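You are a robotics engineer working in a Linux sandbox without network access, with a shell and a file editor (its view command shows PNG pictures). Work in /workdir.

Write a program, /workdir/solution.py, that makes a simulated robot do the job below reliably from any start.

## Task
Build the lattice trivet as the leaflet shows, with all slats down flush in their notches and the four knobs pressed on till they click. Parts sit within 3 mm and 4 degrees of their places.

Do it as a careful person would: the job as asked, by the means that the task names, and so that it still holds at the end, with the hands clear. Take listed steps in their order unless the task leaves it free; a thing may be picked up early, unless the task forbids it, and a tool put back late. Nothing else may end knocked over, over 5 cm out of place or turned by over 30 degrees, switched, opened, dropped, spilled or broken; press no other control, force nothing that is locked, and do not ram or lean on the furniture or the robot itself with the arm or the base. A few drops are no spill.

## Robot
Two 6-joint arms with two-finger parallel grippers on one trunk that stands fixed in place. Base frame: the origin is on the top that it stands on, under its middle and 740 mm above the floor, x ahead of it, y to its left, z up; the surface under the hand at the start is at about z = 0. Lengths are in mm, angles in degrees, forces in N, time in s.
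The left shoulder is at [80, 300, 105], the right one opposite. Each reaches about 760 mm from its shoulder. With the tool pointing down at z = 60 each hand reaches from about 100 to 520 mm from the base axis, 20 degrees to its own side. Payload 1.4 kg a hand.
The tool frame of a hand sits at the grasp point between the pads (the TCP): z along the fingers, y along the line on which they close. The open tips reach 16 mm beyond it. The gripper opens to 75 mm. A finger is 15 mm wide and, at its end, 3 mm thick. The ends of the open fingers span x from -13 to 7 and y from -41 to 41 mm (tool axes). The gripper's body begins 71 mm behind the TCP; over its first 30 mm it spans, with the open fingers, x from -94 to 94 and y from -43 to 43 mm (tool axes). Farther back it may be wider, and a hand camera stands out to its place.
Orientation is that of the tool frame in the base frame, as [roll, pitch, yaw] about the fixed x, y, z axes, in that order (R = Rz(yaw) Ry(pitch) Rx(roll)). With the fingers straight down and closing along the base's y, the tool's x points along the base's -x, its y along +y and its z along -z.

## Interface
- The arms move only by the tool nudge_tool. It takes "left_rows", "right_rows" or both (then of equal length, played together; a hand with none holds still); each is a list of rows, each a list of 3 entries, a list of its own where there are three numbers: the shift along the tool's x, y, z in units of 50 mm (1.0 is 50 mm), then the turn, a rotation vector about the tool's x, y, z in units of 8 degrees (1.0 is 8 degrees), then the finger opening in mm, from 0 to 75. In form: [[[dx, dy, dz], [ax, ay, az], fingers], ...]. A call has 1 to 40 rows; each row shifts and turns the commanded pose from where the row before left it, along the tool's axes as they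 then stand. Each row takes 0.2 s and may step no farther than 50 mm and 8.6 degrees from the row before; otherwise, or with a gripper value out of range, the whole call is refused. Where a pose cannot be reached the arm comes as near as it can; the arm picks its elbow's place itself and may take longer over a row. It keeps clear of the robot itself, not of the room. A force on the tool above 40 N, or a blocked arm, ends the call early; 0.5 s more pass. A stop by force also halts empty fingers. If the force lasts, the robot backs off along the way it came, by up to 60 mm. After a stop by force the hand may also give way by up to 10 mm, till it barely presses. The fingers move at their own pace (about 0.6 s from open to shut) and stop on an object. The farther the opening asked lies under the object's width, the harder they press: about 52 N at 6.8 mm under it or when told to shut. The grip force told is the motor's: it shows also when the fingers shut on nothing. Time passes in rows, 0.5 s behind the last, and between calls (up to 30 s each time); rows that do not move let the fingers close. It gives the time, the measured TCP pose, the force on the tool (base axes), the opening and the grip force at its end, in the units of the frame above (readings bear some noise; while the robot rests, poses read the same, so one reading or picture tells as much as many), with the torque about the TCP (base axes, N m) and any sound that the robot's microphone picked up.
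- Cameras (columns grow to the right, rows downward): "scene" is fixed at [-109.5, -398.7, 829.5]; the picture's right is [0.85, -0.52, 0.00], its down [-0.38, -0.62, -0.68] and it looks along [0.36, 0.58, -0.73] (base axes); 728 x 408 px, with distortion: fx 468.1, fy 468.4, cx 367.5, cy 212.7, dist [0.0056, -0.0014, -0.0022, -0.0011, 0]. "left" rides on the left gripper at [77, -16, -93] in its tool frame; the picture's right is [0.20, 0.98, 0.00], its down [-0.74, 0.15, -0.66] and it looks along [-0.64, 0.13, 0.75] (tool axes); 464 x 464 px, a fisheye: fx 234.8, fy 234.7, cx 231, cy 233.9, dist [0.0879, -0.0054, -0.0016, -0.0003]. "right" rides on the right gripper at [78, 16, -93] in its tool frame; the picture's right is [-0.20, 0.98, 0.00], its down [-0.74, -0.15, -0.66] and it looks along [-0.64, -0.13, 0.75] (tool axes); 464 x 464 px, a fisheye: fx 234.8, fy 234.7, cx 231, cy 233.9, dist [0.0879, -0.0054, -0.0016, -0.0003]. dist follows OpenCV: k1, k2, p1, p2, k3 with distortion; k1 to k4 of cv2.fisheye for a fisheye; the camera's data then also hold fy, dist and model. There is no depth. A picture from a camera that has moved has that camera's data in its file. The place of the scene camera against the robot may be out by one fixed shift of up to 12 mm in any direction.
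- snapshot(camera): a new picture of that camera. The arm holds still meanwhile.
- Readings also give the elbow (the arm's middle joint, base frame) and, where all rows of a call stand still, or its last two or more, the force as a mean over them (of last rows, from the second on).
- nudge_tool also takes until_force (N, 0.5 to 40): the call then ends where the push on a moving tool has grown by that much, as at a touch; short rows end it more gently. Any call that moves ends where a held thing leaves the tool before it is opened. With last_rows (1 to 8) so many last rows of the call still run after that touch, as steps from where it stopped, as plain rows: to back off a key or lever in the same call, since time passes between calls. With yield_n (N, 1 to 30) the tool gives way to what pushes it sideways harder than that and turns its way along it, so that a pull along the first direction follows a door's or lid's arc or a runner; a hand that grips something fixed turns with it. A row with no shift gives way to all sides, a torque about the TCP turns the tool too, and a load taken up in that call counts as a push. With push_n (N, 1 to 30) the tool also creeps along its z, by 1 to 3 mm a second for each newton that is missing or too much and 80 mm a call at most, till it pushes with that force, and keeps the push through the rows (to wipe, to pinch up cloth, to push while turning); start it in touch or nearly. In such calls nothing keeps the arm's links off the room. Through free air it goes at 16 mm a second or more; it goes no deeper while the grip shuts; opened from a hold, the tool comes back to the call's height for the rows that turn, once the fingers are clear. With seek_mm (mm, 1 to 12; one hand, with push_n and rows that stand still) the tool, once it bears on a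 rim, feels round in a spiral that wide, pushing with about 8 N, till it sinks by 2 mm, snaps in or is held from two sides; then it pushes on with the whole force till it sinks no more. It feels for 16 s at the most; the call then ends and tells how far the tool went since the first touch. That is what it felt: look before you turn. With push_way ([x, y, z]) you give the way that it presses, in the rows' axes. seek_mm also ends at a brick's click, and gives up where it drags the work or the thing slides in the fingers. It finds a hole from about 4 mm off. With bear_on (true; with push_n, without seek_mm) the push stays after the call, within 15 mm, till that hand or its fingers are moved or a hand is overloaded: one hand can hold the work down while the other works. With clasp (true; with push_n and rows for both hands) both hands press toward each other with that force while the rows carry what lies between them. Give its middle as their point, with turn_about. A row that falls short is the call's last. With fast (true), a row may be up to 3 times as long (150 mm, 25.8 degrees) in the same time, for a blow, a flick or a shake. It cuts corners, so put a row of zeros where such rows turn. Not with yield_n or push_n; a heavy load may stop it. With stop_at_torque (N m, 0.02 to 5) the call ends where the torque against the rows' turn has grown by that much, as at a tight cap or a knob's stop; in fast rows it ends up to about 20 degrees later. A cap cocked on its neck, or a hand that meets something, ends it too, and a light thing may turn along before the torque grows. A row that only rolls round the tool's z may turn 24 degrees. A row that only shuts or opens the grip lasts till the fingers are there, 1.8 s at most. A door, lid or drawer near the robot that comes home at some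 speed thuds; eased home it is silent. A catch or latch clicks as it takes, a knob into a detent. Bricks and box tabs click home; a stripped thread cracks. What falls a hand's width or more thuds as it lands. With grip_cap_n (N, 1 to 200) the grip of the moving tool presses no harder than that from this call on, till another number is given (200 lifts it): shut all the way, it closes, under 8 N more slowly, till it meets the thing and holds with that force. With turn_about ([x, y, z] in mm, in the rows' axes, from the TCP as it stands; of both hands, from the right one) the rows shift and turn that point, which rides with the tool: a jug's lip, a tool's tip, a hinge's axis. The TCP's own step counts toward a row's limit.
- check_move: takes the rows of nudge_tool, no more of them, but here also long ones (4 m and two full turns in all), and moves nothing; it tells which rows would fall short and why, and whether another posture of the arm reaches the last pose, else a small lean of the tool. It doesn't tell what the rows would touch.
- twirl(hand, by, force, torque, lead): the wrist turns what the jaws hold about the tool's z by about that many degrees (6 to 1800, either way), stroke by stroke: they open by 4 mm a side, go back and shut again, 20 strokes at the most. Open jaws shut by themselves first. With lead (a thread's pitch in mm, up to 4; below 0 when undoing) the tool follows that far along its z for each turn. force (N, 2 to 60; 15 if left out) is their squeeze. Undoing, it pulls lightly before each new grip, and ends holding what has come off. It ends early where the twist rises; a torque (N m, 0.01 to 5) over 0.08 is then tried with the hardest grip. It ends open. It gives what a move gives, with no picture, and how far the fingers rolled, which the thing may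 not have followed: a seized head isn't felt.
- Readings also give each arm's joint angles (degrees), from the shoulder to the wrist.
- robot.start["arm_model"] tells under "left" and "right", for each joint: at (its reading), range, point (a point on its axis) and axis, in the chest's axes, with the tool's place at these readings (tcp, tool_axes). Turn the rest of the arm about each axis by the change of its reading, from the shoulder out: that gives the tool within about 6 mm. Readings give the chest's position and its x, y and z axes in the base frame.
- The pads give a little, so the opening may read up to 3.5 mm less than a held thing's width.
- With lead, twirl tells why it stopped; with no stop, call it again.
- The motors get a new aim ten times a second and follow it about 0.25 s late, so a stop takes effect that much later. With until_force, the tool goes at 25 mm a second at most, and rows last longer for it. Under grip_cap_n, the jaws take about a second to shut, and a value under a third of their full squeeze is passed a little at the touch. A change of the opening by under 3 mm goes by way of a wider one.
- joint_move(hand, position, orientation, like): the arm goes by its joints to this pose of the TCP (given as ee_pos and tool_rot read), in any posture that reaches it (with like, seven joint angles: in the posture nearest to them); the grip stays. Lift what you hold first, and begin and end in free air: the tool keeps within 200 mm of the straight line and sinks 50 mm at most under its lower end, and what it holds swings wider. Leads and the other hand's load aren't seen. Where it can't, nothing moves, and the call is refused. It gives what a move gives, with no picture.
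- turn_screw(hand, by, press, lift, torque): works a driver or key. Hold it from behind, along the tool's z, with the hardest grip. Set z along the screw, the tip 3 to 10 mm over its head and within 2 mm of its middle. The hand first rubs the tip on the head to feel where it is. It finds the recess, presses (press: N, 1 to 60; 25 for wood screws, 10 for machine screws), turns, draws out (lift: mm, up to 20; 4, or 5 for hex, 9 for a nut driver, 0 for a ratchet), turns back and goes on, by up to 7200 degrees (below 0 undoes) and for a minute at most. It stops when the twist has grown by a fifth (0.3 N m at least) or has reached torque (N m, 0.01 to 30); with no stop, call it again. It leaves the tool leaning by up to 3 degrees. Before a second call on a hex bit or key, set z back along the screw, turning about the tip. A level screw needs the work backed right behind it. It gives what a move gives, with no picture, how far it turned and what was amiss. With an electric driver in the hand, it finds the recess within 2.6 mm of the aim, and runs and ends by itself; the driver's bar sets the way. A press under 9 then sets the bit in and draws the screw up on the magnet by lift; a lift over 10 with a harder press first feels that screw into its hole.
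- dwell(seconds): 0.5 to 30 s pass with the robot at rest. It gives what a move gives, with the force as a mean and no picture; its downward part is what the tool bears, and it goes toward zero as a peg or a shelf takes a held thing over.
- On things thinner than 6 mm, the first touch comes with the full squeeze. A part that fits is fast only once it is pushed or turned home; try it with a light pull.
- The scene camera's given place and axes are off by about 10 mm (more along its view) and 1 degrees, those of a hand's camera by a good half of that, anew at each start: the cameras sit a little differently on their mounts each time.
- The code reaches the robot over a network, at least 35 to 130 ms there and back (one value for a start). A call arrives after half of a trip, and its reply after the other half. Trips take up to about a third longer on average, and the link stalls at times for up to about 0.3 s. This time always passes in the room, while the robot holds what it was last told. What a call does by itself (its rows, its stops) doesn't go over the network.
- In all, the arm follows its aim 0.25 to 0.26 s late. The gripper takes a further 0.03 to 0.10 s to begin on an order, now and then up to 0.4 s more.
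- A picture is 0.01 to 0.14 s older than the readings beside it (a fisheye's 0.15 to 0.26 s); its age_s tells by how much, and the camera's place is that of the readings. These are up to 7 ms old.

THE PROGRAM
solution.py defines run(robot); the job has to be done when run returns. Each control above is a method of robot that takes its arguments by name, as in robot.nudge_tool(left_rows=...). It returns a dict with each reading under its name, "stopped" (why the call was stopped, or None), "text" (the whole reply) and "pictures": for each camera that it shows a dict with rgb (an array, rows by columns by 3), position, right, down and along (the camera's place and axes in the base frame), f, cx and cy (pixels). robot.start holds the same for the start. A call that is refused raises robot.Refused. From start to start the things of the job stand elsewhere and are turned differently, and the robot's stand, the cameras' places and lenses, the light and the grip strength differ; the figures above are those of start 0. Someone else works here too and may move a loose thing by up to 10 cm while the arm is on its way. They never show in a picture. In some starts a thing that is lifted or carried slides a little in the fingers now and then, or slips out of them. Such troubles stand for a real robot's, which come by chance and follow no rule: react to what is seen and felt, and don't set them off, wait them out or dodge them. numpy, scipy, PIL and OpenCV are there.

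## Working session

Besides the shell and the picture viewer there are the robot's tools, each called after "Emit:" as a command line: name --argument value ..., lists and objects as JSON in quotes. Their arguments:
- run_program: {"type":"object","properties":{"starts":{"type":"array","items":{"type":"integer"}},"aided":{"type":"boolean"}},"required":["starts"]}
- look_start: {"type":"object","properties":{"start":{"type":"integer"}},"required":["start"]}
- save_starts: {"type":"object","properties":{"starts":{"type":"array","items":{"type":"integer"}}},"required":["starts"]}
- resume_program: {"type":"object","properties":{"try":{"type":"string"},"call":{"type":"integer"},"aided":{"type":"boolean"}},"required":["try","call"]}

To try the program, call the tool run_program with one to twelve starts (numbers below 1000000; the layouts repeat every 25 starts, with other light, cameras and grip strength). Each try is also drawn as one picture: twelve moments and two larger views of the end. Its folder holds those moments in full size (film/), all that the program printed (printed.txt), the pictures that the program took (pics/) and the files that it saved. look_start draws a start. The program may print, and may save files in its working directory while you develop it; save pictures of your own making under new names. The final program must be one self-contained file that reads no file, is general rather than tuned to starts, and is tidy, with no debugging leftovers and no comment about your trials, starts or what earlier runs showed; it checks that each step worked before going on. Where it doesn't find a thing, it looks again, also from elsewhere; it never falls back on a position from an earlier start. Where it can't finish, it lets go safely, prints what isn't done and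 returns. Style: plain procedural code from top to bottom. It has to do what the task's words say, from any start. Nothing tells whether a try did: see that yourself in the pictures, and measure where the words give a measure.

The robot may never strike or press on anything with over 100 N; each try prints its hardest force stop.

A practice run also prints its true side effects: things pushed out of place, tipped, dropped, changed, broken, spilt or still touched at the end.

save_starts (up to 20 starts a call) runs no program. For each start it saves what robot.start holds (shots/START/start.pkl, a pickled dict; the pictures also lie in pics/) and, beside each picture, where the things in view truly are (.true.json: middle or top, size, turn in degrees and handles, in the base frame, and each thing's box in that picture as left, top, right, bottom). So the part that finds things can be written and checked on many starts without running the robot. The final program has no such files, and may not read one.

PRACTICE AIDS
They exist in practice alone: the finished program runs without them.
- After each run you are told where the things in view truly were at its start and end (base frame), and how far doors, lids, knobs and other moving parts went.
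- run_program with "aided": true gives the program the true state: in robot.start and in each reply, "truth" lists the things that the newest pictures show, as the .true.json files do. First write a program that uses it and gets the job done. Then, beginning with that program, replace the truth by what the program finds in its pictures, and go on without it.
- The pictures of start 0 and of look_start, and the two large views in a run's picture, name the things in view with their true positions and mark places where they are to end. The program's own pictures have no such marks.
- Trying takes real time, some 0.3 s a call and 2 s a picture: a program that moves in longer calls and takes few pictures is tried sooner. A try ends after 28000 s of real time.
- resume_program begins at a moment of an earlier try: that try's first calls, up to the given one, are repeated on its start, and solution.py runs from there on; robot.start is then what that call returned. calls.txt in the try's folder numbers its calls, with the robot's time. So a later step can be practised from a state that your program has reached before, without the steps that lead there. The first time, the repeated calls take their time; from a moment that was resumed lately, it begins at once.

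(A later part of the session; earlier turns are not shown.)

```bash
cd /workdir; cat dev/p5_find.py dev/p6_plan.py
```

```text
# ---------------------------------------------------------------- finding things

CELL, WORK_RADIUS = 2.5, 540
MAP = np.stack(np.meshgrid(np.arange(-100, 830, CELL), np.arange(-400, 800, CELL), 0, indexing='ij'), -1)[:, :, 0]
SHEET = pose(turn=[0, LEAFLET_LEAN, 0])
MAST_FOOT = np.array([[-50, -50, 0], [50, 50, 70]])
KNOB_BOX = np.array([[-11, -11, 0], [11, 11, KNOB_HEIGHT]])
LEAFLET_BOX = np.array([[0, -LEAFLET_WIDTH / 2, 0], [120, LEAFLET_WIDTH / 2, LEAFLET_HEIGHT]])


def make_view(picture, arm=None):
    view = dict(picture, pose=given_camera(picture), arm=arm)
    if arm:
        view['opening'], view['read q'] = arm['width'], arm['read q']
    develop(view)
    return view


def develop(view):
    """Works out what depends on the calibration."""
    arm = view['arm']
    view['open'] = open_pixels(view, arm['camera'], view['opening']) if arm else open_pixels(view)
    view['classes'], view['bright'] = colour_classes(view)
    if arm:
        view['pose'] = camera_pose(view, arm['errors'])


def camera_pose(view, errors):
    arm = view['arm']
    return tool_pose(arm, view['read q'] + joint_errors(arm, view['read q'], errors)) @ arm['camera']


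def pixels_of(view, points):
    return project(view, apply(inv(view['pose']), points))


def find_leaflet(views):
    """The pose of the middle of the leaflet's lower edge, x pointing behind it: white inside its rim, not outside."""
    def rim(inset):
        half, top = LEAFLET_WIDTH / 2 - inset, LEAFLET_HEIGHT - inset
        return np.vstack([grid([0], np.linspace(-half, half, 9), [inset, top]),
                          grid([0], [-half, half], np.linspace(inset, top, 6)[1:-1])])

    def score(places, margin):
        points = apply(SHEET, np.vstack([rim(margin), rim(-margin)]))
        sunk = points[:, 2] < 0
        points[sunk] = points[sunk] * [0, 1, 0] - [margin, 0, 0]
        points = apply(pose(places * [1, 1, 0], places * [0, 0, 1]), points)
        total = 0
        for view, white in zip(views, whites):
            inner, outer = np.split(look_up(blurred(white, margin / 8), pixels_of(view, points)), 2, 1)
            total = total + (inner - outer).sum(1)
        return total

    whites = [view['classes'][..., CHANNEL['knob']] * np.clip(view['bright'] * 4 + 1.2, 0, 1) for view in views]
    places = grid(np.arange(200, 760, 24), np.arange(-400, 700, 30), np.arange(-84, 85, 7))
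    places = places[np.argsort(-score(places, 22))[:12]]
    places = (places[:, None] + grid(*[np.arange(-12, 13, 6)] * 2, np.arange(-4, 5, 2))).reshape(-1, 3)
    places = places[np.argmax(score(places, 10))] + grid(*[np.arange(-8, 9, 2)] * 2, np.arange(-3, 3.1, .75))
    return level(*places[np.argmax(score(places, 6))])


def add_to_map(cell, view, fresh=True):
    """Lays a view onto the map, which holds the colour classes as seen from above.

    A thing stands where its colour shows both low and high over the table. Steep views count most, and a fresh one
    outweighs the older ones.
    """
    eye = view['pose'][:3, 3]
    weight = np.clip((eye[2] - SLAT_HEIGHT / 2) / norm(eye - MAP, axis=-1), 0, 1) ** 4
    seen = weight > 2e-3
    points, to_sheet = MAP[seen], inv(cell['leaflet'] @ SHEET)
    pixels = pixels_of(view, points + [[[0, 0, 6]], [[0, 0, 14]]])
    screens = [MAST_FOOT] + [BASE_PLATE + cell[name]['point'][0] * [1, 1, 0] for name in ('left', 'right')]
    screens += [KNOB_BOX + (cell['frame'] @ place)[:3, 3] for kind, place in cell['built'] if kind == 'knob']
    clear = look_up(view['open'], pixels).min(0) > .99
    clear[clear] = ~(hidden(points[clear], eye, np.array(screens) + [[-6], [6]]) | hidden(
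        apply(to_sheet, points[clear]), (to_sheet @ view['pose'])[:3, 3], LEAFLET_BOX[None] + [[-6], [6]]))
    seen[seen], pixels = clear, pixels[:, clear]
    both = look_up(view['classes'], pixels)
    both[..., CHANNEL['knob']] *= np.clip(look_up(view['bright'], pixels) * 2 + 2.4, 0, 1)
    classes = both.min(0)
    classes[:, CHANNEL['table']] = both[..., CHANNEL['table']].max(0)
    new, old = weight[seen][:, None], cell['weight'][seen]
    if fresh:
        old = np.minimum(old, np.maximum(.03, .4 - 2 * new))
    cell['map'][seen] = (old * cell['map'][seen] + new * classes) / (old + new)
    cell['weight'][seen] = old + new


def redraw_map(cell, views, keep):
    """Lays views onto the map; what it showed before keeps no more than this weight."""
    cell['weight'] = np.minimum(cell['weight'], keep)
    for view in views:
        add_to_map(cell, view, False)


def footprint(T, half_length, half_width):
    """The cells of the map inside a rectangle."""
    local = apply(inv(level(*T[:2, 3], yaw_of(T))), MAP)
    return (abs(local[..., 0]) < half_length) & (abs(local[..., 1]) < half_width)


def paint(cell, kind, T, there):
    """Notes on the map that a part has been put at pose T, or taken from there."""
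    half = LENGTH[kind] / 2
    cell['map'][footprint(T, half + 6, 17 if kind == 'knob' else 14)] = np.eye(len(COLOURS))[CHANNEL['table']]
    if there:
        cells = footprint(T, half, half if kind == 'knob' else SLAT_WIDTH / 2)
        cell['map'][cells], cell['weight'][cells] = np.eye(len(COLOURS))[CHANNEL[kind]], .4


def best_matches(plane, template, size, yaws):
    """For each cell of a map, the best match of template(along, across) and its yaw."""
    offsets = np.arange(-(size // CELL), size // CELL + 1) * CELL
    x, y = np.meshgrid(offsets, offsets, indexing='ij')
    best, best_yaw = np.full(plane.shape, -1.), np.zeros(plane.shape)
    for yaw in yaws:
        c, s = np.cos(np.radians(yaw)), np.sin(np.radians(yaw))
        kernel = template(abs(c * x + s * y), abs(c * y - s * x))
        match = cv2.filter2D(plane, -1, kernel / kernel.clip(0).sum(), borderType=cv2.BORDER_REPLICATE)
        best_yaw[match > best] = yaw
        best = np.maximum(best, match)
    return best, best_yaw


def find_frame(cell):
    """Notes where the map shows the frame; of its two like ends, the one that was its front stays so."""
    def rails(along, across):
        outward = np.maximum(along - END_RAIL, across - SIDE_RAIL)
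        return 1.5 * (abs(outward) < 10) - .5 * (abs(outward) < 28)

    before = 0 if cell['frame'] is None else yaw_of(cell['frame'])
    match, yaws = best_matches(cell['map'][..., CHANNEL['frame']], rails, 190, before + np.arange(-88, 90, 4))
    best = np.unravel_index(np.argmax(match), match.shape)
    cell['frame'] = level(*MAP[best][:2], yaws[best])


def table_top(cell):
    """The cells of the map that lie well within the table's edges."""
    _, labels, stats, _ = cv2.connectedComponentsWithStats((cell['map'][..., CHANNEL['table']] > .7).astype(np.uint8))
    bare = (labels > 0) & (stats[labels, cv2.CC_STAT_AREA] > 1500)
    top = np.zeros(bare.shape, np.uint8)
    if bare.any():
        cv2.fillConvexPoly(top, cv2.convexHull(cv2.findNonZero(bare.astype(np.uint8))), 1)
    return cv2.erode(top, np.ones((13, 13))) > 0


def overlap(kind, A, B):
    """Whether two poses are too close together to be those of two parts."""
    a, b = apply(np.array([A, B]), grid(np.linspace(-.5, .5, 20) * LENGTH[kind], [0], [0]))[..., :2]
    return np.mean(norm(a[:, None] - b, axis=2).min(1) < 14) >= .25


def find_parts(cell, kind):
    """The loose parts of a kind that the map shows, the plainest first. One that was listed before may show faintly."""
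    half = LENGTH[kind] / 2

    def slat(along, across):
        return 1.5 * (along < half) * (across < 6) - .5 * (along < half + 15) * (across < 16)

    def knob(along, across):
        return 1.15 * (np.hypot(along, across) < 9) - .15 * (np.hypot(along, across) < 30)

    plane = cell['map'][..., CHANNEL[kind]] - .3 * cell['map'][..., CHANNEL['table']]
    if kind == 'long':
        plane = plane + .5 * cell['map'][..., CHANNEL['frame']]
    plane[footprint(cell['frame'], FRAME_LENGTH / 2 + 3, FRAME_WIDTH / 2 + 3) | ~table_top(cell)] = -.3
    left, top, width, height = cv2.boundingRect((blurred(plane, 1) > .25).astype(np.uint8))
    window = np.s_[max(top - 8, 0):top + height + 8, max(left - 8, 0):left + width + 8]
    match, yaws = np.zeros((2,) + plane.shape)
    search_for = (knob, 30, [0]) if kind == 'knob' else (slat, half + 20, np.arange(0, 180, 2.5))
    match[window], yaws[window] = best_matches(plane[window], *search_for)
    match[blurred(cell['map'][..., CHANNEL['table']], 35 / CELL) < .2] = 0
    match[norm(MAP - cell['frame'][:3, 3], axis=-1) > WORK_RADIUS] = 0
    for part in cell['parts']:
        near = footprint(part['pose'], 20, 8) & (part['kind'] == kind)
        match[near] = np.maximum(match[near], .35 + match[near] / 4)
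    for dud in cell['duds']:
        match[footprint(dud, 25, 15)] = 0
    parts = []
    while match.max() > .4 and len(parts) < COUNT[kind] + 2:
        best = np.unravel_index(np.argmax(match), match.shape)
        T = level(*MAP[best][:2], yaws[best])
        if not any(overlap(kind, T, part['pose']) for part in parts):
            parts.append({'kind': kind, 'pose': T, 'match': match[best]})
        match[footprint(T, half * .6 + 14, 16)] = 0
    return parts


def list_parts(cell):
    """Notes the loose parts that are left, of each kind no more than there can be."""
    left = {kind: count - sum(built == kind for built, _ in cell['built']) for kind, count in COUNT.items()}
    cell['parts'] = [part for kind in left if left[kind] for part in find_parts(cell, kind)[:left[kind]]]


def fit_colour(view, kind, T, spread, pivot):
    """Moves a pose in the camera's axes, along and about the pivot's axes, until the thing covers its colour."""
    eye = inv(T)[:3, 3]
    if kind == 'knob':
        rim = knob_outline(eye)[0] - KNOB_MIDDLE
        inside, outside = KNOB_MIDDLE + np.vstack([rim * .92, rim * .6]), KNOB_MIDDLE + np.vstack([rim * 1.08, rim * 1.3])
    else:
        boxes = (FRAME if kind == 'frame' else SHAPES[kind])['boxes']
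        far, top = boxes[:, 1].max(0), boxes[:, 1, 2].max() - .5
        step = (4, 4) if kind == 'frame' else (2, 1.5)
        points = grid(*[np.arange(-far[i] - 14.3, far[i] + 15, step[i]) for i in (0, 1)], [top])
        covered = hidden(eye + (points - eye) * eye[2] / (eye[2] - top), eye, boxes)
        inside = points[((points[:, None] > boxes[:, 0]) & (points[:, None] < boxes[:, 1])).all(2).any(1)]
        outside = points[~covered & ((abs(points[:, :2]) > far[:2] - RAIL_WIDTH - 15).any(1))]
    points, weights = apply(inv(pivot) @ T, np.vstack([inside, outside])), np.r_[[1] * len(inside), [-.5] * len(outside)]
    colour = 2 * view['classes'][..., CHANNEL[kind]] - view['open']
    planes = [blurred(colour, sigma) for sigma in (4, 2.5, 1.2)]
    some = np.random.default_rng(0).permutation(len(points))[:400]

    def score(draws, progress):
        moved = apply(pivot @ pose(draws[:, :3], draws[:, 3:]), points[some])
        return look_up(planes[int(progress * 3)], project(view, moved)) @ weights[some]
    change = search(score, spread, count=35 * np.count_nonzero(spread))
    return pivot @ pose(change[:3], change[3:]) @ inv(pivot) @ T


def fit_ends(view, kind, T):
    """Shifts a slat's pose in the camera's axes along the slat, until it ends where the bare table begins."""
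    half, eye, middle = LENGTH[kind] / 2, inv(T)[:3, 3], SLAT_HEIGHT / 2
    x, shifts = np.arange(-2 * half - 20, 2 * half + 20), np.arange(-half, half + 1)
    pixels = project(view, apply(T, grid(x, [-3, 0, 3], [middle]))).reshape(-1, 3, 2)
    classes, shown = look_up(view['classes'], pixels), look_up(view['open'], pixels).min(1)
    own, bare = classes[..., CHANNEL[kind]].max(1), classes[..., CHANNEL['table']].min(1)
    corners = grid([-half, half], [0, SLAT_HEIGHT])
    ends = eye[0] + (shifts[:, None] + corners[:, 0] - eye[0]) * (eye[2] - middle) / (eye[2] - corners[:, 1])
    covered = (x > ends.min(1, keepdims=True)) & (x < ends.max(1, keepdims=True))
    score = covered @ (shown * (.4 + .6 * own - 4 * bare)) - .2 * abs(shifts)
    return T @ pose([shifts[np.argmax(score)], 0, 0])


def colour_share(view, kind, T):
    """Which share of a thing's top shows its colour, and which share of that top is in the picture."""
    if kind == 'knob':
        points = (knob_outline(inv(T)[:3, 3])[0] + KNOB_MIDDLE) / 2
    else:
        boxes = (FRAME if kind == 'frame' else SHAPES[kind])['boxes']
        tops = boxes[boxes[:, 1, 2] == boxes[:, 1, 2].max()]
        points = np.vstack([low + (high - low) * grid(np.linspace(.15, .85, max(3, int(high[0] - low[0]) // 6)), [.3, .7], [1])
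                            for low, high in tops])
    pixels = project(view, apply(T, points))
    seen = look_up(view['open'], pixels)
    return look_up(view['classes'][..., CHANNEL[kind]], pixels).sum() / (seen.sum() + 1e-6), seen.mean()


def measure(view, kind, T, doubt):
    """The pose of a loose part in a picture, or None if it isn't near T, which may be off by about doubt.

    One picture cannot tell how far off a knob is, so it keeps the height of T.
    """
    T = inv(view['pose']) @ T
    if kind == 'knob':
        T = fit_colour(view, kind, T, [doubt, doubt, 0, 0, 0, 0], T)
        T, hits, share = fit_outline(view, knob_outline, T, [3, 3, .01, .001, .001, .001])
    else:
        T = fit_ends(view, kind, fit_colour(view, kind, T, [0, doubt * .7, 0, 0, 0, doubt / 3], T))
        T, hits, share = locate(view, part_outline(kind), T, grid(np.arange(-14, 15), [-1, 0, 1], [-3, 0, 3], [0], [0], [0]),
                                [3, 3, 2, .5, .5, 1])
    colour, seen = colour_share(view, kind, T)
    good = hits > 12 and share > .35 and colour > .4 and seen > .15
    return view['pose'] @ T if good else None


def trivet_shape(cell):
    return joined([FRAME] + [placed(SHAPES[kind], place) for kind, place in cell['built'] if kind != 'knob'])


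def calibrate(cell, arm, views, doubt):
    """Fits the arm's joint errors to views of the resting frame, whose place is known within doubt, and gives that place."""
    seen, outline = [], outline_of(trivet_shape(cell), spacing=3)
    for view in views:
        T = inv(view['pose']) @ cell['frame']
        if look_up(view['open'], project(view, apply(T, FRAME['edges'][:, 0]))).mean() > .4:
            T = fit_colour(view, 'frame', T, [8, 8, 8, 3, 3, 3], np.eye(4))
            T, hits, share = fit_outline(view, outline, T, [9, 9, 9, 3, 3, 3])
            if share > .45 and hits > 200:
                seen.append((view, T))
    if len(seen) < (2 if doubt > 10 and not arm['known'] else 1):
        raise Lost('the %s camera does not show the frame' % arm['name'])
    spread = np.array([1, 2, 2, 2, 2, 2, 1.5, 1.5, 1.5]) / (4 if arm['known'] else 1)

    def misses(x):
        place = cell['frame'] @ level(*x[9:])
        gaps = [gap(camera_pose(view, x[:9]), place @ inv(T)) * [1, 1, 1, 3, 3, 3] for view, T in seen]
        return np.concatenate([*gaps, (x[:9] - arm['errors']) / spread, x[9:] / doubt])
    best = least_squares(misses, np.r_[arm['errors'], 0, 0, 0], loss='soft_l1', f_scale=2)
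    angles = motor_angles(arm, arm['goal'])
    arm['errors'] = best.x[:9]
    arm['goal'] = angles + joint_errors(arm, angles)
    for view in views:
        view['pose'] = camera_pose(view, arm['errors'])
    return cell['frame'] @ level(*best.x[9:])
# ---------------------------------------------------------------- keeping clear

def hand_points(arm, opening):
    """Points on the fingers, the gripper's body and the camera, in the tool's axes."""
    fingers = [np.column_stack([x, side * y, FINGER_Z]) for side in (-1, 1)
               for x in (0 * FINGER_Z + FINGER_FRONT, FINGER_BACK)
               for y in (0 * FINGER_Z + opening / 2, FINGER_THICKNESS + opening / 2)]
    camera = grid(*[[-14, 14]] * 3) @ arm['given camera'][:3, :3].T + CAMERA_PLACE[arm['name']]
    body = grid([-94, -60, -25, 7], [-43, 0, 43], [-71, -101])
    return np.vstack([*fingers, camera, body, [[50, 0, -125], [25, 0, -150]]])


def spheres(arm, q, opening, load=None):
    """Middles and radii of spheres that cover the hand, its load, the wrist and the forearm."""
    points = hand_points(arm, opening)
    if load:
        half = LENGTH[load['kind']] / 2
        points = np.vstack([points, apply(load['pose'], grid(np.linspace(-half, half, 11), [-6, 6], [0, SLAT_HEIGHT]))])
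    moves = links(arm, q)
    motor = arm['point'][4] + np.array([[-35], [-5], [25]]) * arm['axis'][4]
    middles = [apply(moves[..., 5, :, :] @ arm['tool'], points), apply(moves[..., 3, :, :], motor),
               apply(moves[..., 2, :, :], np.linspace(arm['point'][2], arm['point'][3], 6))]
    return np.concatenate(middles, -2), np.r_[[0] * len(points), [35] * 3, [40] * 6]


def other_arm(cell, arm):
    return cell['right' if arm is cell['left'] else 'left']


def tall_boxes(cell, arm):
    """What stands around, each as a pose, a box's low and high corner and the distance to keep from it.

    While one arm works, the other one is folded.
    """
    other = other_arm(cell, arm)
    upright = [(np.eye(4), 20, 62), (np.eye(4), 900, 36), (pose(other['point'][0] * [1, 1, 0]), 400, 75)]
    return ([(cell['leaflet'] @ SHEET, *LEAFLET_BOX, 8), (tool_pose(other, FOLDED), [-94, -61, -260], [94, 61, TIP], 20)]
            + [(foot, [0, 0, 0], [0, 0, height], radius) for foot, height, radius in upright])


def low_boxes(cell, parts, margin, frame=True):
    """The same for the table and what lies on it."""
    boxes = [(np.eye(4), [-2000, -2000, -100], [2000, 2000, 0], margin)]
    boxes += [(pose(cell[name]['point'][0] * [1, 1, 0]), *BASE_PLATE, margin) for name in ('left', 'right')]
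    if frame:
        boxes += [(cell['frame'], [-FRAME_LENGTH / 2, -FRAME_WIDTH / 2, 0],
                   [FRAME_LENGTH / 2, FRAME_WIDTH / 2, trivet_height(cell)], margin)]
    for part in parts:
        half = LENGTH[part['kind']] / 2
        if part['kind'] == 'knob':
            boxes += [(part['pose'], [0, 0, half], [0, 0, half], half + margin)]
        else:
            boxes += [(part['pose'], [-half, -SLAT_WIDTH / 2, 0], [half, SLAT_WIDTH / 2, SLAT_HEIGHT], margin)]
    return boxes


def trivet_height(cell):
    return RAIL_HEIGHT + (KNOB_HEIGHT if any(kind == 'knob' for kind, _ in cell['built']) else PIN_HEIGHT)


def carry_height(cell):
    """How high the underside of a part is carried."""
    return trivet_height(cell) + 14


def clearance(arm, q, opening, boxes, load=None):
    """For the arm's own shoulder and for each box, how much farther off the arm keeps than it has to."""
    middles, radii = spheres(arm, q, opening, load)
    middles = np.swapaxes(middles, -1, -2).copy()
    shoulder = pose(arm['point'][0] * [1, 1, 0], q[..., :1] * arm['axis'][0])
    rooms = []
    for T, low, high, margin in [(shoulder, [-30, -20, 0], [50, 20, 150], 4), *boxes]:
        into = inv(T @ pose(np.add(high, low) / 2))
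        beyond = abs(into[..., :3, :3] @ middles + into[..., :3, 3:]) - np.subtract(high, low)[:, None] / 2
        away = np.sqrt(np.square(beyond.clip(0)).sum(-2)) + beyond.max(-2).clip(None, 0)
        rooms.append((away - radii).min(-1) - margin)
    return np.stack(rooms, -1)


def in_reach(arm, path):
    """Whether the robot itself agrees to a path."""
    picked = np.unique(np.linspace(0, len(path) - 1, 40).round().astype(int))
    rows = rows_for(arm, tool_pose(arm, motor_angles(arm, path[picked])))
    return 'short' not in arm['robot'].check_move(**{arm['name'] + '_rows': rows})['text']


def travel(cell, arm, T, then=None):
    """Takes the tool to pose T, if need be by way of poses nearer to the arm's base. then must be in reach from there."""
    arm['sent to'], tall = [T], tall_boxes(cell, arm)
    boxes = tall + low_boxes(cell, cell['parts'], 8, cell['frame'] is not None)
    stops, opening = [arm['goal'], solve(arm, T)[0]], max(arm['width'], arm['opening'])
    wanted = np.r_[20, [12] * len(tall), [0] * (len(boxes) - len(tall))]
    least = np.minimum(wanted, clearance(arm, np.array(stops), opening, boxes, arm['load']).min(0) - 2)
    for end in tool_pose(arm, np.array(stops)):
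        azimuth = bearing(arm, end[:3, 3])
        roll = wrap(yaw_of(end) + 180 - azimuth)
        vias = grid([azimuth, azimuth - 20, azimuth + 20], [215, 285], [end[2, 3], 125], [roll, roll / 2])
        near, spare = solve(arm, polar_pose(arm, *vias.T))
        stops += list(near[(spare > 2) & (clearance(arm, near, opening, boxes, arm['load']) >= least).all(-1)])

    @cache
    def leg(a, b):
        path = swing(arm, stops[a], stops[b])
        return path if (clearance(arm, path, opening, boxes, arm['load']) >= least).all() else None

    lengths = 25 + abs(np.array(stops)[:, None] - stops).max(-1)
    ways = [(0, *between, 1) for count in range(3) for between in permutations(range(2, len(stops)), count)]
    ways.sort(key=lambda way: lengths[way[:-1], way[1:]].sum())
    free = (way for way in ways if all(leg(*step) is not None for step in sorted(pairwise(way), key=min)))
    for way in islice(free, 8):
        path = np.vstack([leg(a, b) for a, b in pairwise(way)])
        if in_reach(arm, path if then is None else np.vstack([path, straight(arm, [T, then])])):
            return follow(arm, path)
    raise Trouble('there is no free way')


# ---------------------------------------------------------------- choosing grips

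GRIP_HEIGHT = {'long': 12.5, 'pale': 18, 'red': 18, 'knob': 9.3}
GAPE = {'long': 28, 'pale': 28, 'red': 28, 'knob': 38}
RELAY_COST = 25


def raised(T, height):
    return pose([0, 0, height]) @ T


def grips_for(kind, final):
    """Tool poses in a part's axes, and what each costs. Only the final ones let the part be put into the frame."""
    leans, tilts, height = np.arange(-15, 16, 5), [0], GRIP_HEIGHT[kind]
    offsets = {'long': {-19: 0, 19: 6}, 'knob': {0: 0}}.get(kind, {-35: 0, 1: 15})
    if not final and kind == 'knob':
        leans = np.arange(-52, 21, 3)
    elif not final:
        leans, tilts, height = np.arange(-52, 21, 8), np.arange(-24, 25, 8), 12
        offsets = {x: abs(x) / 10 for x in ([-100, -57, -19, 19, 57, 100] if kind == 'long' else [-80, -40, 0, 40, 80])}
    x, lean, tilt = grid(list(offsets), leans, tilts).T
    nil, steep = 0 * x, np.clip(-lean / 45, 0, 1)
    pad = [1.5, 0, 12] if kind == 'knob' else np.column_stack([-2.5 + 3.5 * steep, nil, 9 + 2.5 * steep])
    grips = (pose(np.column_stack([x, nil, nil + height]), np.column_stack([tilt, nil, nil])) @ DOWN
             @ pose(turn=np.column_stack([nil, lean, nil])) @ inv(pose(pad)))
    return grips, np.array([offsets[offset] for offset in x]) + abs(lean) / 2 + tilt ** 2 / 12


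def between_pads(kind, T):
    """The pose that the pads leave to a part which lay at T in the tool's axes before they closed."""
    pad = apply(inv(T), [[0, 0, 9]])[0, 0]
    middle = pose(KNOB_MIDDLE if kind == 'knob' else [pad, 0, SLAT_HEIGHT / 2])
    T = T @ middle
    turn = np.degrees(np.cross(T[:3, 1], [0, 1, 0])) * (kind != 'knob')
    return pose(T[:3, 3] * [1, 0, 1], turn) @ pose(turn=gap(T)[3:]) @ inv(middle)


def holds(cell, arm, kind, T, grips, low):
    """The ways to hold a part at pose T: for each grip the cost of the best one, and the part's pose that goes with it.

    A slat is the same after half a turn, and a knob after any.
    """
    turned = T @ pose(turn=grid([0], [0], np.arange(0, 360, 6 if kind == 'knob' else 180)))
    tools = turned[:, None] @ grips
    (q, over), spare = solve(arm, np.array([tools, raised(tools, carry_height(cell) - T[2, 3])]))
    spare = spare.min(0)
    costs, able = np.full(spare.shape, np.inf), spare > 2.5
    if able.any():
        q, over = q[able], over[able]
        room = clearance(arm, np.array([q, over]), GAPE[kind], tall_boxes(cell, arm)).min(0)
        near = clearance(arm, q, GAPE[kind], low)[:, 1:].min(-1)
        cost = (12 - spare[able]).clip(0) + (35 - room[:, 0]).clip(0) + (20 - room[:, 1:].min(-1)).clip(0)
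        cost += 2 * (2 - near).clip(0) + abs(q[:, 5]) / 40 + abs(over - arm['goal']).max(-1) / 60
        for unlucky in arm['unlucky']:
            cost += 15 * (norm(gap(tools[able], unlucky) * [1, 1, 0, 1, 1, 1], axis=-1) < 25)
        costs[able] = np.where((room.min(-1) < 0) | (near < -3), np.inf, cost)
    return costs.min(0), turned[costs.argmin(0)]


def best_grip(cell, arm, part, grips, costs):
    """The cheapest way to take a part, with costs added for the grips."""
    low = low_boxes(cell, [other for other in cell['parts'] if other is not part], 1, part['pose'][2, 3] < 4)
    cost, poses = holds(cell, arm, part['kind'], part['pose'], grips, low)
    best = np.argmin(cost + costs)
    return {'arm': arm, 'part': part, 'pose': poses[best], 'grip': grips[best], 'cost': (cost + costs)[best]}


def final_grips(cell, kind, place):
    """The grips with which a part can go to its place, and what they cost there."""
    grips, costs = grips_for(kind, True)
    return grips, costs + holds(cell, cell['left'], kind, cell['frame'] @ place, grips, low_boxes(cell, [], 1, False))[0]


def free_spots(cell, kind, near):
    """Poses for a part on bare table within easy reach, the nearest to a pose first."""
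    azimuth, radius, turn = grid(np.arange(-75, 106, 6), np.arange(200, 441, 40),
                                 [0] if kind == 'knob' else [0, -30, 30, -60, 60]).T
    spots = polar_pose(cell['left'], azimuth, radius, 0, turn) @ DOWN
    bare = (cell['map'][..., CHANNEL['table']] > .6) & ~footprint(cell['frame'], FRAME_LENGTH / 2, FRAME_WIDTH / 2)
    room = cv2.distanceTransform(bare.astype(np.uint8), cv2.DIST_L2, 3) * CELL
    spines = apply(spots, grid(np.linspace(-.5, .5, 11) * LENGTH[kind], [0], [0]))
    spots = spots[look_up(room, (spines - MAP[0, 0])[..., 1::-1] / CELL).min(1) > 24]
    return spots[np.argsort(norm(spots[:, :2, 3] - near[:2, 3], axis=1))]


def plan_put_down(cell, arm, load, place):
    """A spot for a held part from which the left hand can take it again for its place; None if there is none."""
    kind, grip = load['kind'], inv(load['pose'])
    grips, costs = final_grips(cell, kind, place)
    least, best = np.inf, None
    for spot in free_spots(cell, kind, arm['pose']):
        (cost,), (T,) = holds(cell, arm, kind, spot, grip[None], low_boxes(cell, cell['parts'], 1))
        if cost < least:
            again = best_grip(cell, cell['left'], {'kind': kind, 'pose': spot}, grips, costs - min(costs.min(), 1e3))
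            if cost + min(again['cost'], 100) < least:
                least, best = cost + min(again['cost'], 100), T
        if least < 20:
            break
    return best


def plan_fetch(cell, kind, place):
    """Which part to take, with which arm and grip. A part that lies badly has to be laid elsewhere first."""
    def doubt(part):
        return -5 if 'seen by' in part else 40 * max(.8 - part['match'], 0)

    def plans_for(arm, grips, costs, final):
        return [dict(best_grip(cell, arm, part, grips, costs + doubt(part)), final=final)
                for part in cell['parts'] if part['kind'] == kind]

    grips, costs = final_grips(cell, kind, place)
    plans = plans_for(cell['left'], grips, costs - min(costs.min(), 1e3), True)
    if not any(plan['cost'] < RELAY_COST for plan in plans):
        grips, costs = grips_for(kind, False)
        plans += plans_for(cell['left'], grips, costs + RELAY_COST, False)
        plans += plans_for(cell['right'], grips, costs + RELAY_COST + 8, False)
    for plan in sorted(plans, key=lambda plan: plan['cost']):
        load = {'kind': kind, 'pose': between_pads(kind, inv(plan['grip']))}
        if plan['cost'] < np.inf and (plan['final'] or plan_put_down(cell, plan['arm'], load, place) is not None):
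            return plan
    raise Lost('no %s part is in sight and within reach' % kind)
```

```bash
cd /workdir; cat dev/p7_steps.py dev/p8_run.py
```

```text
# ---------------------------------------------------------------- looking round

def snapshot(arm):
    reply = arm['robot'].snapshot(camera=arm['name'])
    listen(arm, reply)
    return make_view(reply['pictures'][arm['name']], arm)


def without_load(view):
    """The view with the held part blanked out."""
    load, mask = view['arm']['load'], view['open'].copy()
    if load:
        half = LENGTH[load['kind']] / 2 + 2
        side = max(SLAT_WIDTH / 2, (half - 2) * (load['kind'] == 'knob')) + 1
        corners = grid(np.linspace(-half, half, 26), [-side, side], [-1, SLAT_HEIGHT + 2])
        pixels = project(view, apply(inv(view['arm']['camera']) @ load['pose'], corners)).round().astype(np.int32)
        for first in range(0, len(pixels) - 4, 4):
            cv2.fillConvexPoly(mask, cv2.convexHull(pixels[first:first + 8]), 0)
    return dict(view, open=mask, classes=view['classes'] * mask[..., None])


def look(cell, arm):
    """A new picture from a hand, which also brings the map and the list of parts up to date."""
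    view = snapshot(arm)
    add_to_map(cell, without_load(view))
    list_parts(cell)
    return view


def fold(cell, arm):
    if abs(arm['goal'] - FOLDED).max() > 8:
        travel(cell, arm, tool_pose(arm, FOLDED))


def tour(cell, arm):
    """Pictures from all round an arm's base, each time from other places."""
    stops = {'left': [(100, 0), (70, 0), (50, -80), (40, 0), (10, 0), (-20, 0), (-30, 80), (-45, 0), (-70, 0)],
             'right': [(10, 0), (33, 0), (50, -20), (68, 0), (62, 45)]}[arm['name']]
    fold(cell, other_arm(cell, arm))
    turn, farther, lean = [(0, 0, 0), (-14, 75, 14), (7, -40, 0)][arm['tours'] % 3]
    arm['tours'] += 1
    arm['opening'], views = 75, []
    for azimuth, roll in stops:
        T = polar_pose(arm, azimuth + turn, (260 if roll else 285) + farther, 150, roll, lean)
        q, spare = solve(arm, T)
        if spare > 0 and clearance(arm, q, 75, tall_boxes(cell, arm)).min() > 18:
            with suppress(Trouble):
                travel(cell, arm, T)
                views.append(snapshot(arm))
    return views


def survey(cell, arm):
    """Maps what is round an arm and learns how its joints err; the first time also where its camera sits."""
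    views, leading = tour(cell, arm), arm is cell['left']
    if len(views) < 3:
        raise Lost('the %s hand cannot look round' % arm['name'])
    if not arm['known']:
        camera, share = camera_on_hand(arm, views)
        if share < .6:
            raise Lost('the %s camera does not show its fingers' % arm['name'])
        arm['camera'] = camera
        for view in views:
            develop(view)
    if leading:
        redraw_map(cell, views, .001)
        find_frame(cell)
    frame = calibrate(cell, arm, views, 20 if leading else 6)
    if leading:
        cell['frame'], cell['leaflet'] = frame, find_leaflet(views)
    redraw_map(cell, views, .001 if leading else .03)
    arm['known'], cell['duds'] = True, []
    list_parts(cell)


def see_frame(cell, view):
    """The frame's pose as a view shows it."""
    outline, view = outline_of(trivet_shape(cell), spacing=3), without_load(view)
    changes = grid(*[np.arange(-9, 10, 1.5)] * 2, [-2, 2], [0], [0], np.arange(-3, 4))
    for moved in (False, True):
        if moved:
            add_to_map(cell, view)
            find_frame(cell)
        T, hits, share = locate(view, outline, inv(view['pose']) @ cell['frame'], changes, [4, 4, 3, 1, 1, 2])
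        if hits > 100 and share > .45:
            T = view['pose'] @ T
            cell['frame'] = level(*T[:2, 3], yaw_of(T))
            return T
    raise Lost('the frame is not where it was')


def see_load(view):
    """The held part's pose; also notes how it sits in the fingers, in which it may have slid.

    How high a knob sits does not show: that is found by touch.
    """
    arm = view['arm']
    load = arm['load']
    if load['kind'] == 'knob':
        slides, spread = grid(np.arange(-12, 12.5, .5), [-.7, 0, .7], [0], [0], [0], [0]), [1.5, .4, .01, .001, .001, .001]
    else:
        shifts = np.arange(-10.5, 11, 1.5)
        slides, spread = grid(shifts, [0], shifts[:-3], [0], np.arange(-10, 11, 2), [0]), [2, .7, 2, .4, 1.5, .6]
    T = inv(arm['camera']) @ between_pads(load['kind'], load['pose'])
    T, hits, share = locate(view, part_outline(load['kind']), T, slides, spread)
    if hits < 15 or share < .35:
        raise Trouble('the part is not in the fingers as it should be')
    load['pose'] = arm['camera'] @ T
    return view['pose'] @ T


# ---------------------------------------------------------------- taking and putting down

def over(cell, T):
    """A part's pose lifted to the carrying height."""
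    return raised(T, carry_height(cell) - T[2, 3])


def holding(arm, kind):
    return -4.5 < arm['width'] - (2 * KNOB_AXES[0] if kind == 'knob' else SLAT_WIDTH) < 1.5


def rise(cell, arm):
    """Straight up, till the fingertips or the load are at the carrying height."""
    T = tool_pose(arm, arm['goal'])
    low = (T @ (arm['load']['pose'] if arm['load'] else pose([0, 0, TIP + 4])))[2, 3]
    if low < carry_height(cell) - 5:
        move(arm, [raised(T, min(15, (carry_height(cell) - low) / 2)), raised(T, carry_height(cell) - low)], 9, slack=30)


def feel_table(arm, T, grip):
    """A knob's pose at the true height of the table, which the open fingertips touch on either side of it."""
    def tips(tool):
        return apply(tool, [[FINGER_FRONT, 0, TIP], [FINGER_BACK[0], 0, TIP]])[:, 2].min()

    move(arm, [raised(T, 20) @ grip], 10)
    move(arm, [raised(T @ grip, -6 - tips(T @ grip))], 4, False)
    return raised(T, tips(arm['pose']) - .2 - T[2, 3])


def take(cell, plan):
    """Closes in on the loose part under the hand and lifts it."""
    arm, kind, grip = plan['arm'], plan['part']['kind'], plan['grip']
    T = feel_table(arm, plan['pose'], grip) if kind == 'knob' else raised(plan['pose'], plan['part']['height'])
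    move(arm, [raised(T, 26) @ grip])
    T = measure(snapshot(arm), kind, T, 3)
    if T is None or norm(gap(T, plan['pose'])[:2]) > 20:
        raise Trouble('the %s part has gone' % kind)
    pick_up(cell, plan, T)


def pick_up(cell, plan, T):
    arm, kind, grip = plan['arm'], plan['part']['kind'], plan['grip']
    move(arm, [raised(T, 22) @ grip, T @ grip], 6)
    for _ in range(2):
        if kind == 'knob' and norm(gap(arm['pose'], T @ grip)[:3] * [.6, .6, 1]) > 1.5:
            run_up(arm, T @ grip)
    before = arm['pose']
    set_fingers(arm, 0)
    if not holding(arm, kind):
        raise Trouble('the fingers closed to %.1f mm' % arm['width'])
    arm['load'] = {'kind': kind, 'pose': between_pads(kind, inv(before) @ T)}
    cell['parts'] = [part for part in cell['parts'] if part is not plan['part']]
    paint(cell, kind, T, False)
    rise(cell, arm)


def let_go(cell, arm):
    arm['load'] = None
    if arm['opening'] == 0:
        set_fingers(arm, np.clip(arm['width'] + 17, GAPE['long'], 75))
    rise(cell, arm)


def put_down(cell, arm, place):
    """Lays the held part on the table, where the left hand can take it well for its place."""
    for _ in range(4):
        T = plan_put_down(cell, arm, arm['load'], place)
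        if T is None:
            raise Trouble('there is no free spot on the table')
        grip = inv(arm['load']['pose'])
        if norm(gap(over(cell, T) @ grip, arm['pose'])[:3]) < 12:
            break
        travel(cell, arm, over(cell, T) @ grip, T @ grip)
        with suppress(Trouble):
            see_load(look(cell, arm))
    move(arm, [over(cell, T) @ grip, raised(T, 10) @ grip], 10)
    move(arm, [raised(T, -4.5) @ grip], 3, False)
    paint(cell, arm['load']['kind'], T, True)
    let_go(cell, arm)
    list_parts(cell)


def look_closely(cell, arm, part):
    """Measures a listed part from above and lists it at its true pose, or strikes it off if it is not there."""
    view, kind = look(cell, arm), part['kind']

    def same(other, T):
        return other['kind'] == kind and overlap(kind, other['pose'], T)

    for guess in [other for other in cell['parts'] if same(other, part['pose'])] + [part]:
        T = measure(view, kind, guess['pose'], 6)
        if T is not None:
            cell['parts'] = [other for other in cell['parts'] if not same(other, T)]
            cell['parts'] += [dict(part, **{'pose': level(*T[:2, 3], yaw_of(T)), 'height': T[2, 3], 'seen by': arm['name']})]
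            return
        cell['duds'].append(guess['pose'])
    list_parts(cell)


def fetch(cell, kind, place):
    """Gets a part of this kind into the left hand, held so that it can go to its place."""
    for _ in range(14):
        plan = plan_fetch(cell, kind, place)
        arm = plan['arm']
        if not arm['known']:
            survey(cell, arm)
            continue
        fold(cell, other_arm(cell, arm))
        above = over(cell, plan['pose']) @ plan['grip']
        way = gap(above, arm['pose'])
        if plan['part'].get('seen by') != arm['name'] or norm(way[:3]) > 30 or norm(way[3:]) > 20:
            arm['opening'] = GAPE[kind]
            travel(cell, arm, above, plan['pose'] @ plan['grip'])
            look_closely(cell, arm, plan['part'])
            continue
        take(cell, plan)
        if plan['final']:
            return
        put_down(cell, arm, place)
    raise Trouble('no %s part could be taken' % kind)


# ---------------------------------------------------------------- fitting

ALONG_SLACK = {'long': 4, 'pale': 1.5, 'red': 1.5, 'knob': 1}


def see_both(cell, place):
    """The held part's place in the frame, and how far off that the part is, in the place's axes.

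    A slat that is sunk into the frame shows badly, so it is taken to sit in the fingers as before.
    """
    arm = cell['left']
    view = snapshot(arm)
    target = see_frame(cell, view) @ place
    miss = gap(inv(target) @ view['pose'] @ inv(arm['camera']) @ arm['load']['pose'])
    if arm['load']['kind'] == 'knob' or miss[2] > 6:
        miss = gap(inv(target) @ see_load(view))
    return target, miss


def at_ends(kind, miss):
    """How far a part is off its place at the worse of its ends: across and upwards."""
    lever = np.radians(LENGTH[kind] / 2) * (kind != 'knob')
    return abs(miss[1]) + lever * abs(miss[5]), miss[2] + lever * abs(miss[4])


def bring(arm, target, shifts, pace=3):
    """Moves the held part through these shifts from its place, where it may touch."""
    return move(arm, target @ pose(shifts) @ inv(arm['load']['pose']), pace, False)


def offset_from(arm, target):
    """How far the held part is off its place, by the arm's readings."""
    return (inv(target) @ arm['pose'] @ arm['load']['pose'])[:3, 3]


def carry_over(cell, place):
    """Carries the held part to over its place, and gives that place turned as suits the hand."""
    arm = cell['left']
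    grip = inv(arm['load']['pose'])
    (cost,), (T,) = holds(cell, arm, arm['load']['kind'], cell['frame'] @ place, grip[None], low_boxes(cell, [], 1, False))
    if cost == np.inf:
        raise Trouble('the part cannot reach its place as it is held')
    travel(cell, arm, over(cell, T) @ grip, T @ grip)
    anchor(arm)
    return inv(cell['frame']) @ T


def line_up(cell, place, rim):
    """Holds the part a little over the rim of its place till it is in line with it."""
    arm = cell['left']
    kind = arm['load']['kind']
    for tries in range(10):
        target, miss = see_both(cell, place)
        slack = .7 + .08 * tries
        if rim + 1.5 < miss[2] < rim + 9 and at_ends(kind, miss)[0] < slack and abs(miss[0]) < slack * ALONG_SLACK[kind]:
            return target
        if norm(miss[:2]) > 20:
            raise Trouble('the frame has been moved')
        run_up(arm, target @ pose([0, 0, rim + 5]) @ inv(arm['load']['pose']))
    raise Trouble('the %s part cannot be lined up' % kind)


def slide_into_line(cell, place, target, miss):
    """Slides a long slat along its notches till its ends are even with the frame, so that the short ones will fit."""
    aim = 0
    for tries in range(8):
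        if abs(miss[0]) < .5 + .05 * tries:
            return
        aim -= .5 * miss[0] * (tries > 0)
        bring(cell['left'], target, [[aim - 7, 0, 4], [aim, 0, .5]], 2.2)
        target, miss = see_both(cell, place)


def feel_for_notches(arm, target):
    """Slides a short slat that rests on the long ones to and fro, ever farther, till it drops."""
    rest = offset_from(arm, target)[2]
    for along in (-3, 3, -6, 6, -1):
        bring(arm, target, [[along, 0, rest - 10]], 1.5)
        if offset_from(arm, target)[2] < rest - 3.5:
            break
    bring(arm, target, [offset_from(arm, target) * [1, 0, 1] - [0, 0, 1]])


def fit_slat(cell, place):
    """Lowers the held slat into its notches, deep enough to be let go."""
    arm = cell['left']
    kind = arm['load']['kind']
    for _ in range(4):
        target = line_up(cell, place, SLAT_HEIGHT)
        bring(arm, target, [[0, 0, SLAT_HEIGHT - 8]])
        if offset_from(arm, target)[2] < SLAT_HEIGHT - 3.5:
            bring(arm, target, [[0, 0, -3]])
        target, miss = see_both(cell, place)
        if at_ends(kind, miss)[1] < SLAT_HEIGHT - 5:
            if kind == 'long':
                slide_into_line(cell, place, target, miss)
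            elif miss[2] > 6:
                feel_for_notches(arm, target)
            return
        move(arm, [raised(arm['pose'], SLAT_HEIGHT + 9 - 2 * miss[2] + at_ends(kind, miss)[1])], 5, False)
    raise Trouble('the %s slat does not go into its notches' % kind)


def press_knob(cell, place, target):
    """Lowers the held knob and, if it meets its pin well, presses ever harder till it clicks.

    A knob that rests on top of the pin tells how high it sits in the fingers.
    """
    arm = cell['left']
    bring(arm, target, [[0, 0, 0]], 2)
    target, miss = see_both(cell, place)
    if miss[2] < PIN_HEIGHT - 3 or (miss[2] < PIN_HEIGHT + 1.5 and norm(miss[:2]) < 2.3):
        for depth in (10, 20, 32):
            if not arm['clicked']:
                bring(arm, target, [[0, 0, -depth]])
            if offset_from(arm, target)[2] > PIN_HEIGHT - 3:
                break
    if not arm['clicked'] and miss[2] > PIN_HEIGHT - 2:
        arm['load']['pose'] = arm['load']['pose'] @ pose([0, 0, PIN_HEIGHT - miss[2]])


def fit_knob(cell, place):
    """Sets the held knob on its pin; it is fast once it has clicked."""
    arm = cell['left']
    for _ in range(3):
        target = line_up(cell, place, PIN_HEIGHT)
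        arm['clicked'] = False
        with suppress(Trouble):
            press_knob(cell, place, target)
        with suppress(Trouble):
            bring(arm, target, [[0, 0, offset_from(arm, target)[2] - 1]])
        if arm['clicked']:
            return
        bring(arm, target, [[0, 0, PIN_HEIGHT + 8]])
    raise Trouble('the knob does not go onto its pin')


def see_placed(cell, view, kind, place):
    """The pose of the slat that sits at a place and how far it is off that, or None if none sits there."""
    target = see_frame(cell, view) @ place
    outline = part_outline(kind, placed(trivet_shape(cell), inv(place).round()))
    changes = grid(np.arange(-4, 5), [0], np.arange(0, 15, 2), [0], np.arange(-4, 5), [0])
    T, _, share = locate(view, outline, inv(view['pose']) @ target, changes, [2, .3, 1, .3, .5, .15])
    if share < .4 or colour_share(view, kind, T)[0] < .2:
        return None
    return view['pose'] @ T, gap(inv(target) @ view['pose'] @ T)


def inspect(cell, kind, place):
    """Whether a slat sits right at its place, which shows best from aside. One that sits badly is taken out again."""
    arm = cell['left']
    grips, costs = final_grips(cell, kind, place)
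    plan = best_grip(cell, arm, {'kind': kind, 'pose': cell['frame'] @ place}, grips, costs)
    sides = over(cell, plan['pose']) @ plan['grip'] @ pose([[0, -45, 0], [0, 70, 0]])
    q, spare = solve(arm, sides)
    room = np.minimum(4 * spare, clearance(arm, q, GAPE[kind], tall_boxes(cell, arm)).min(-1))
    arm['opening'] = GAPE[kind]
    travel(cell, arm, sides[np.argmax(room.clip(None, 20))])
    seen = see_placed(cell, snapshot(arm), kind, place)
    if seen is None:
        return False
    T, miss = seen
    if at_ends(kind, miss)[1] < 2.5 and (kind != 'long' or abs(miss[0]) < 1.1):
        return True
    plan = best_grip(cell, arm, {'kind': kind, 'pose': T}, grips, costs)
    travel(cell, arm, over(cell, plan['pose']) @ plan['grip'])
    pick_up(cell, plan, plan['pose'])
    return False
# ---------------------------------------------------------------- the job

JOBS = ([('long', level(0, y, 0, SEAT_HEIGHT)) for y in LONG_SLOTS]
        + [('pale', level(x, 0, 90, SEAT_HEIGHT)) for x in SHORT_SLOTS[::2]]
        + [('red', level(x, 0, 90, SEAT_HEIGHT)) for x in SHORT_SLOTS[1::2]]
        + [('knob', level(x, y, 0, RAIL_HEIGHT)) for x, y in PINS])
ATTEMPTS = 10


def set_up(robot):
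    """Finds the leaflet in the first pictures and draws both hands away from it."""
    cell = {'left': make_arm(robot, 'left'), 'right': make_arm(robot, 'right'), 'frame': None, 'parts': [], 'built': [],
            'duds': [], 'map': np.zeros(MAP.shape[:2] + (len(COLOURS),), np.float32), 'weight': np.zeros(MAP.shape[:2] + (1,))}
    cell['leaflet'] = find_leaflet([make_view(picture, cell.get(name)) for name, picture in robot.start['pictures'].items()])
    for arm in (cell['right'], cell['left']):
        tcp = arm['pose'][:3, 3]
        azimuth = bearing(arm, tcp)
        drawn_in = polar_pose(arm, azimuth, min(distance(arm, tcp), 260), max(tcp[2], 150), wrap(yaw_of(arm['pose']) + 180 - azimuth))
        with suppress(Trouble):
            follow(arm, swing(arm, arm['goal'], solve(arm, drawn_in)[0]))
    return cell


def free_hands(cell, place):
    """Lifts the hands clear and lays down what they hold."""
    for arm in (cell['left'], cell['right']):
        if arm['load'] and not holding(arm, arm['load']['kind']):
            arm['load'] = None
        if arm['load']:
            rise(cell, arm)
            put_down(cell, arm, place)
        elif arm['opening'] == 0 or arm['pose'][2, 3] < 100:
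            let_go(cell, arm)
            look(cell, arm)


def build(cell, kind, place):
    """Brings one part to its place and checks it there. Tells whether that worked."""
    arm, left_there, trouble = cell['left'], False, None
    for _ in range(ATTEMPTS):
        try:
            if trouble:
                left_there &= not (arm['load'] and holding(arm, kind))
                free_hands(cell, place)
            if isinstance(trouble, Lost) or not arm['known']:
                survey(cell, arm)
                if not left_there and kind not in [part['kind'] for part in cell['parts']]:
                    survey(cell, cell['right'])
            trouble = None
            if not left_there:
                if not arm['load']:
                    fetch(cell, kind, place)
                turned = carry_over(cell, place)
                left_there = kind != 'knob'
                (fit_knob if kind == 'knob' else fit_slat)(cell, turned)
                left_there = True
                let_go(cell, arm)
            if kind == 'knob' or inspect(cell, kind, place):
                cell['built'].append((kind, place))
                arm['unlucky'] = []
                return True
            left_there = False
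        except Trouble as error:
            trouble = error
            print('%s part: %s' % (kind, trouble))
            for hand in (arm, cell['right']):
                hand['unlucky'], hand['sent to'] = hand['unlucky'] + hand['sent to'], []
    return False


def run(robot):
    cell = set_up(robot)
    for kind, place in JOBS:
        if not build(cell, kind, place):
            break
    with suppress(Trouble):
        free_hands(cell, place)
    with suppress(Trouble):
        fold(cell, cell['left'])
    left = [kind for kind, _ in JOBS[len(cell['built']):]]
    print('Not done: ' + ', '.join('%d %s' % (left.count(kind), kind) for kind in COUNT if kind in left) if left else 'The trivet is built.')
```

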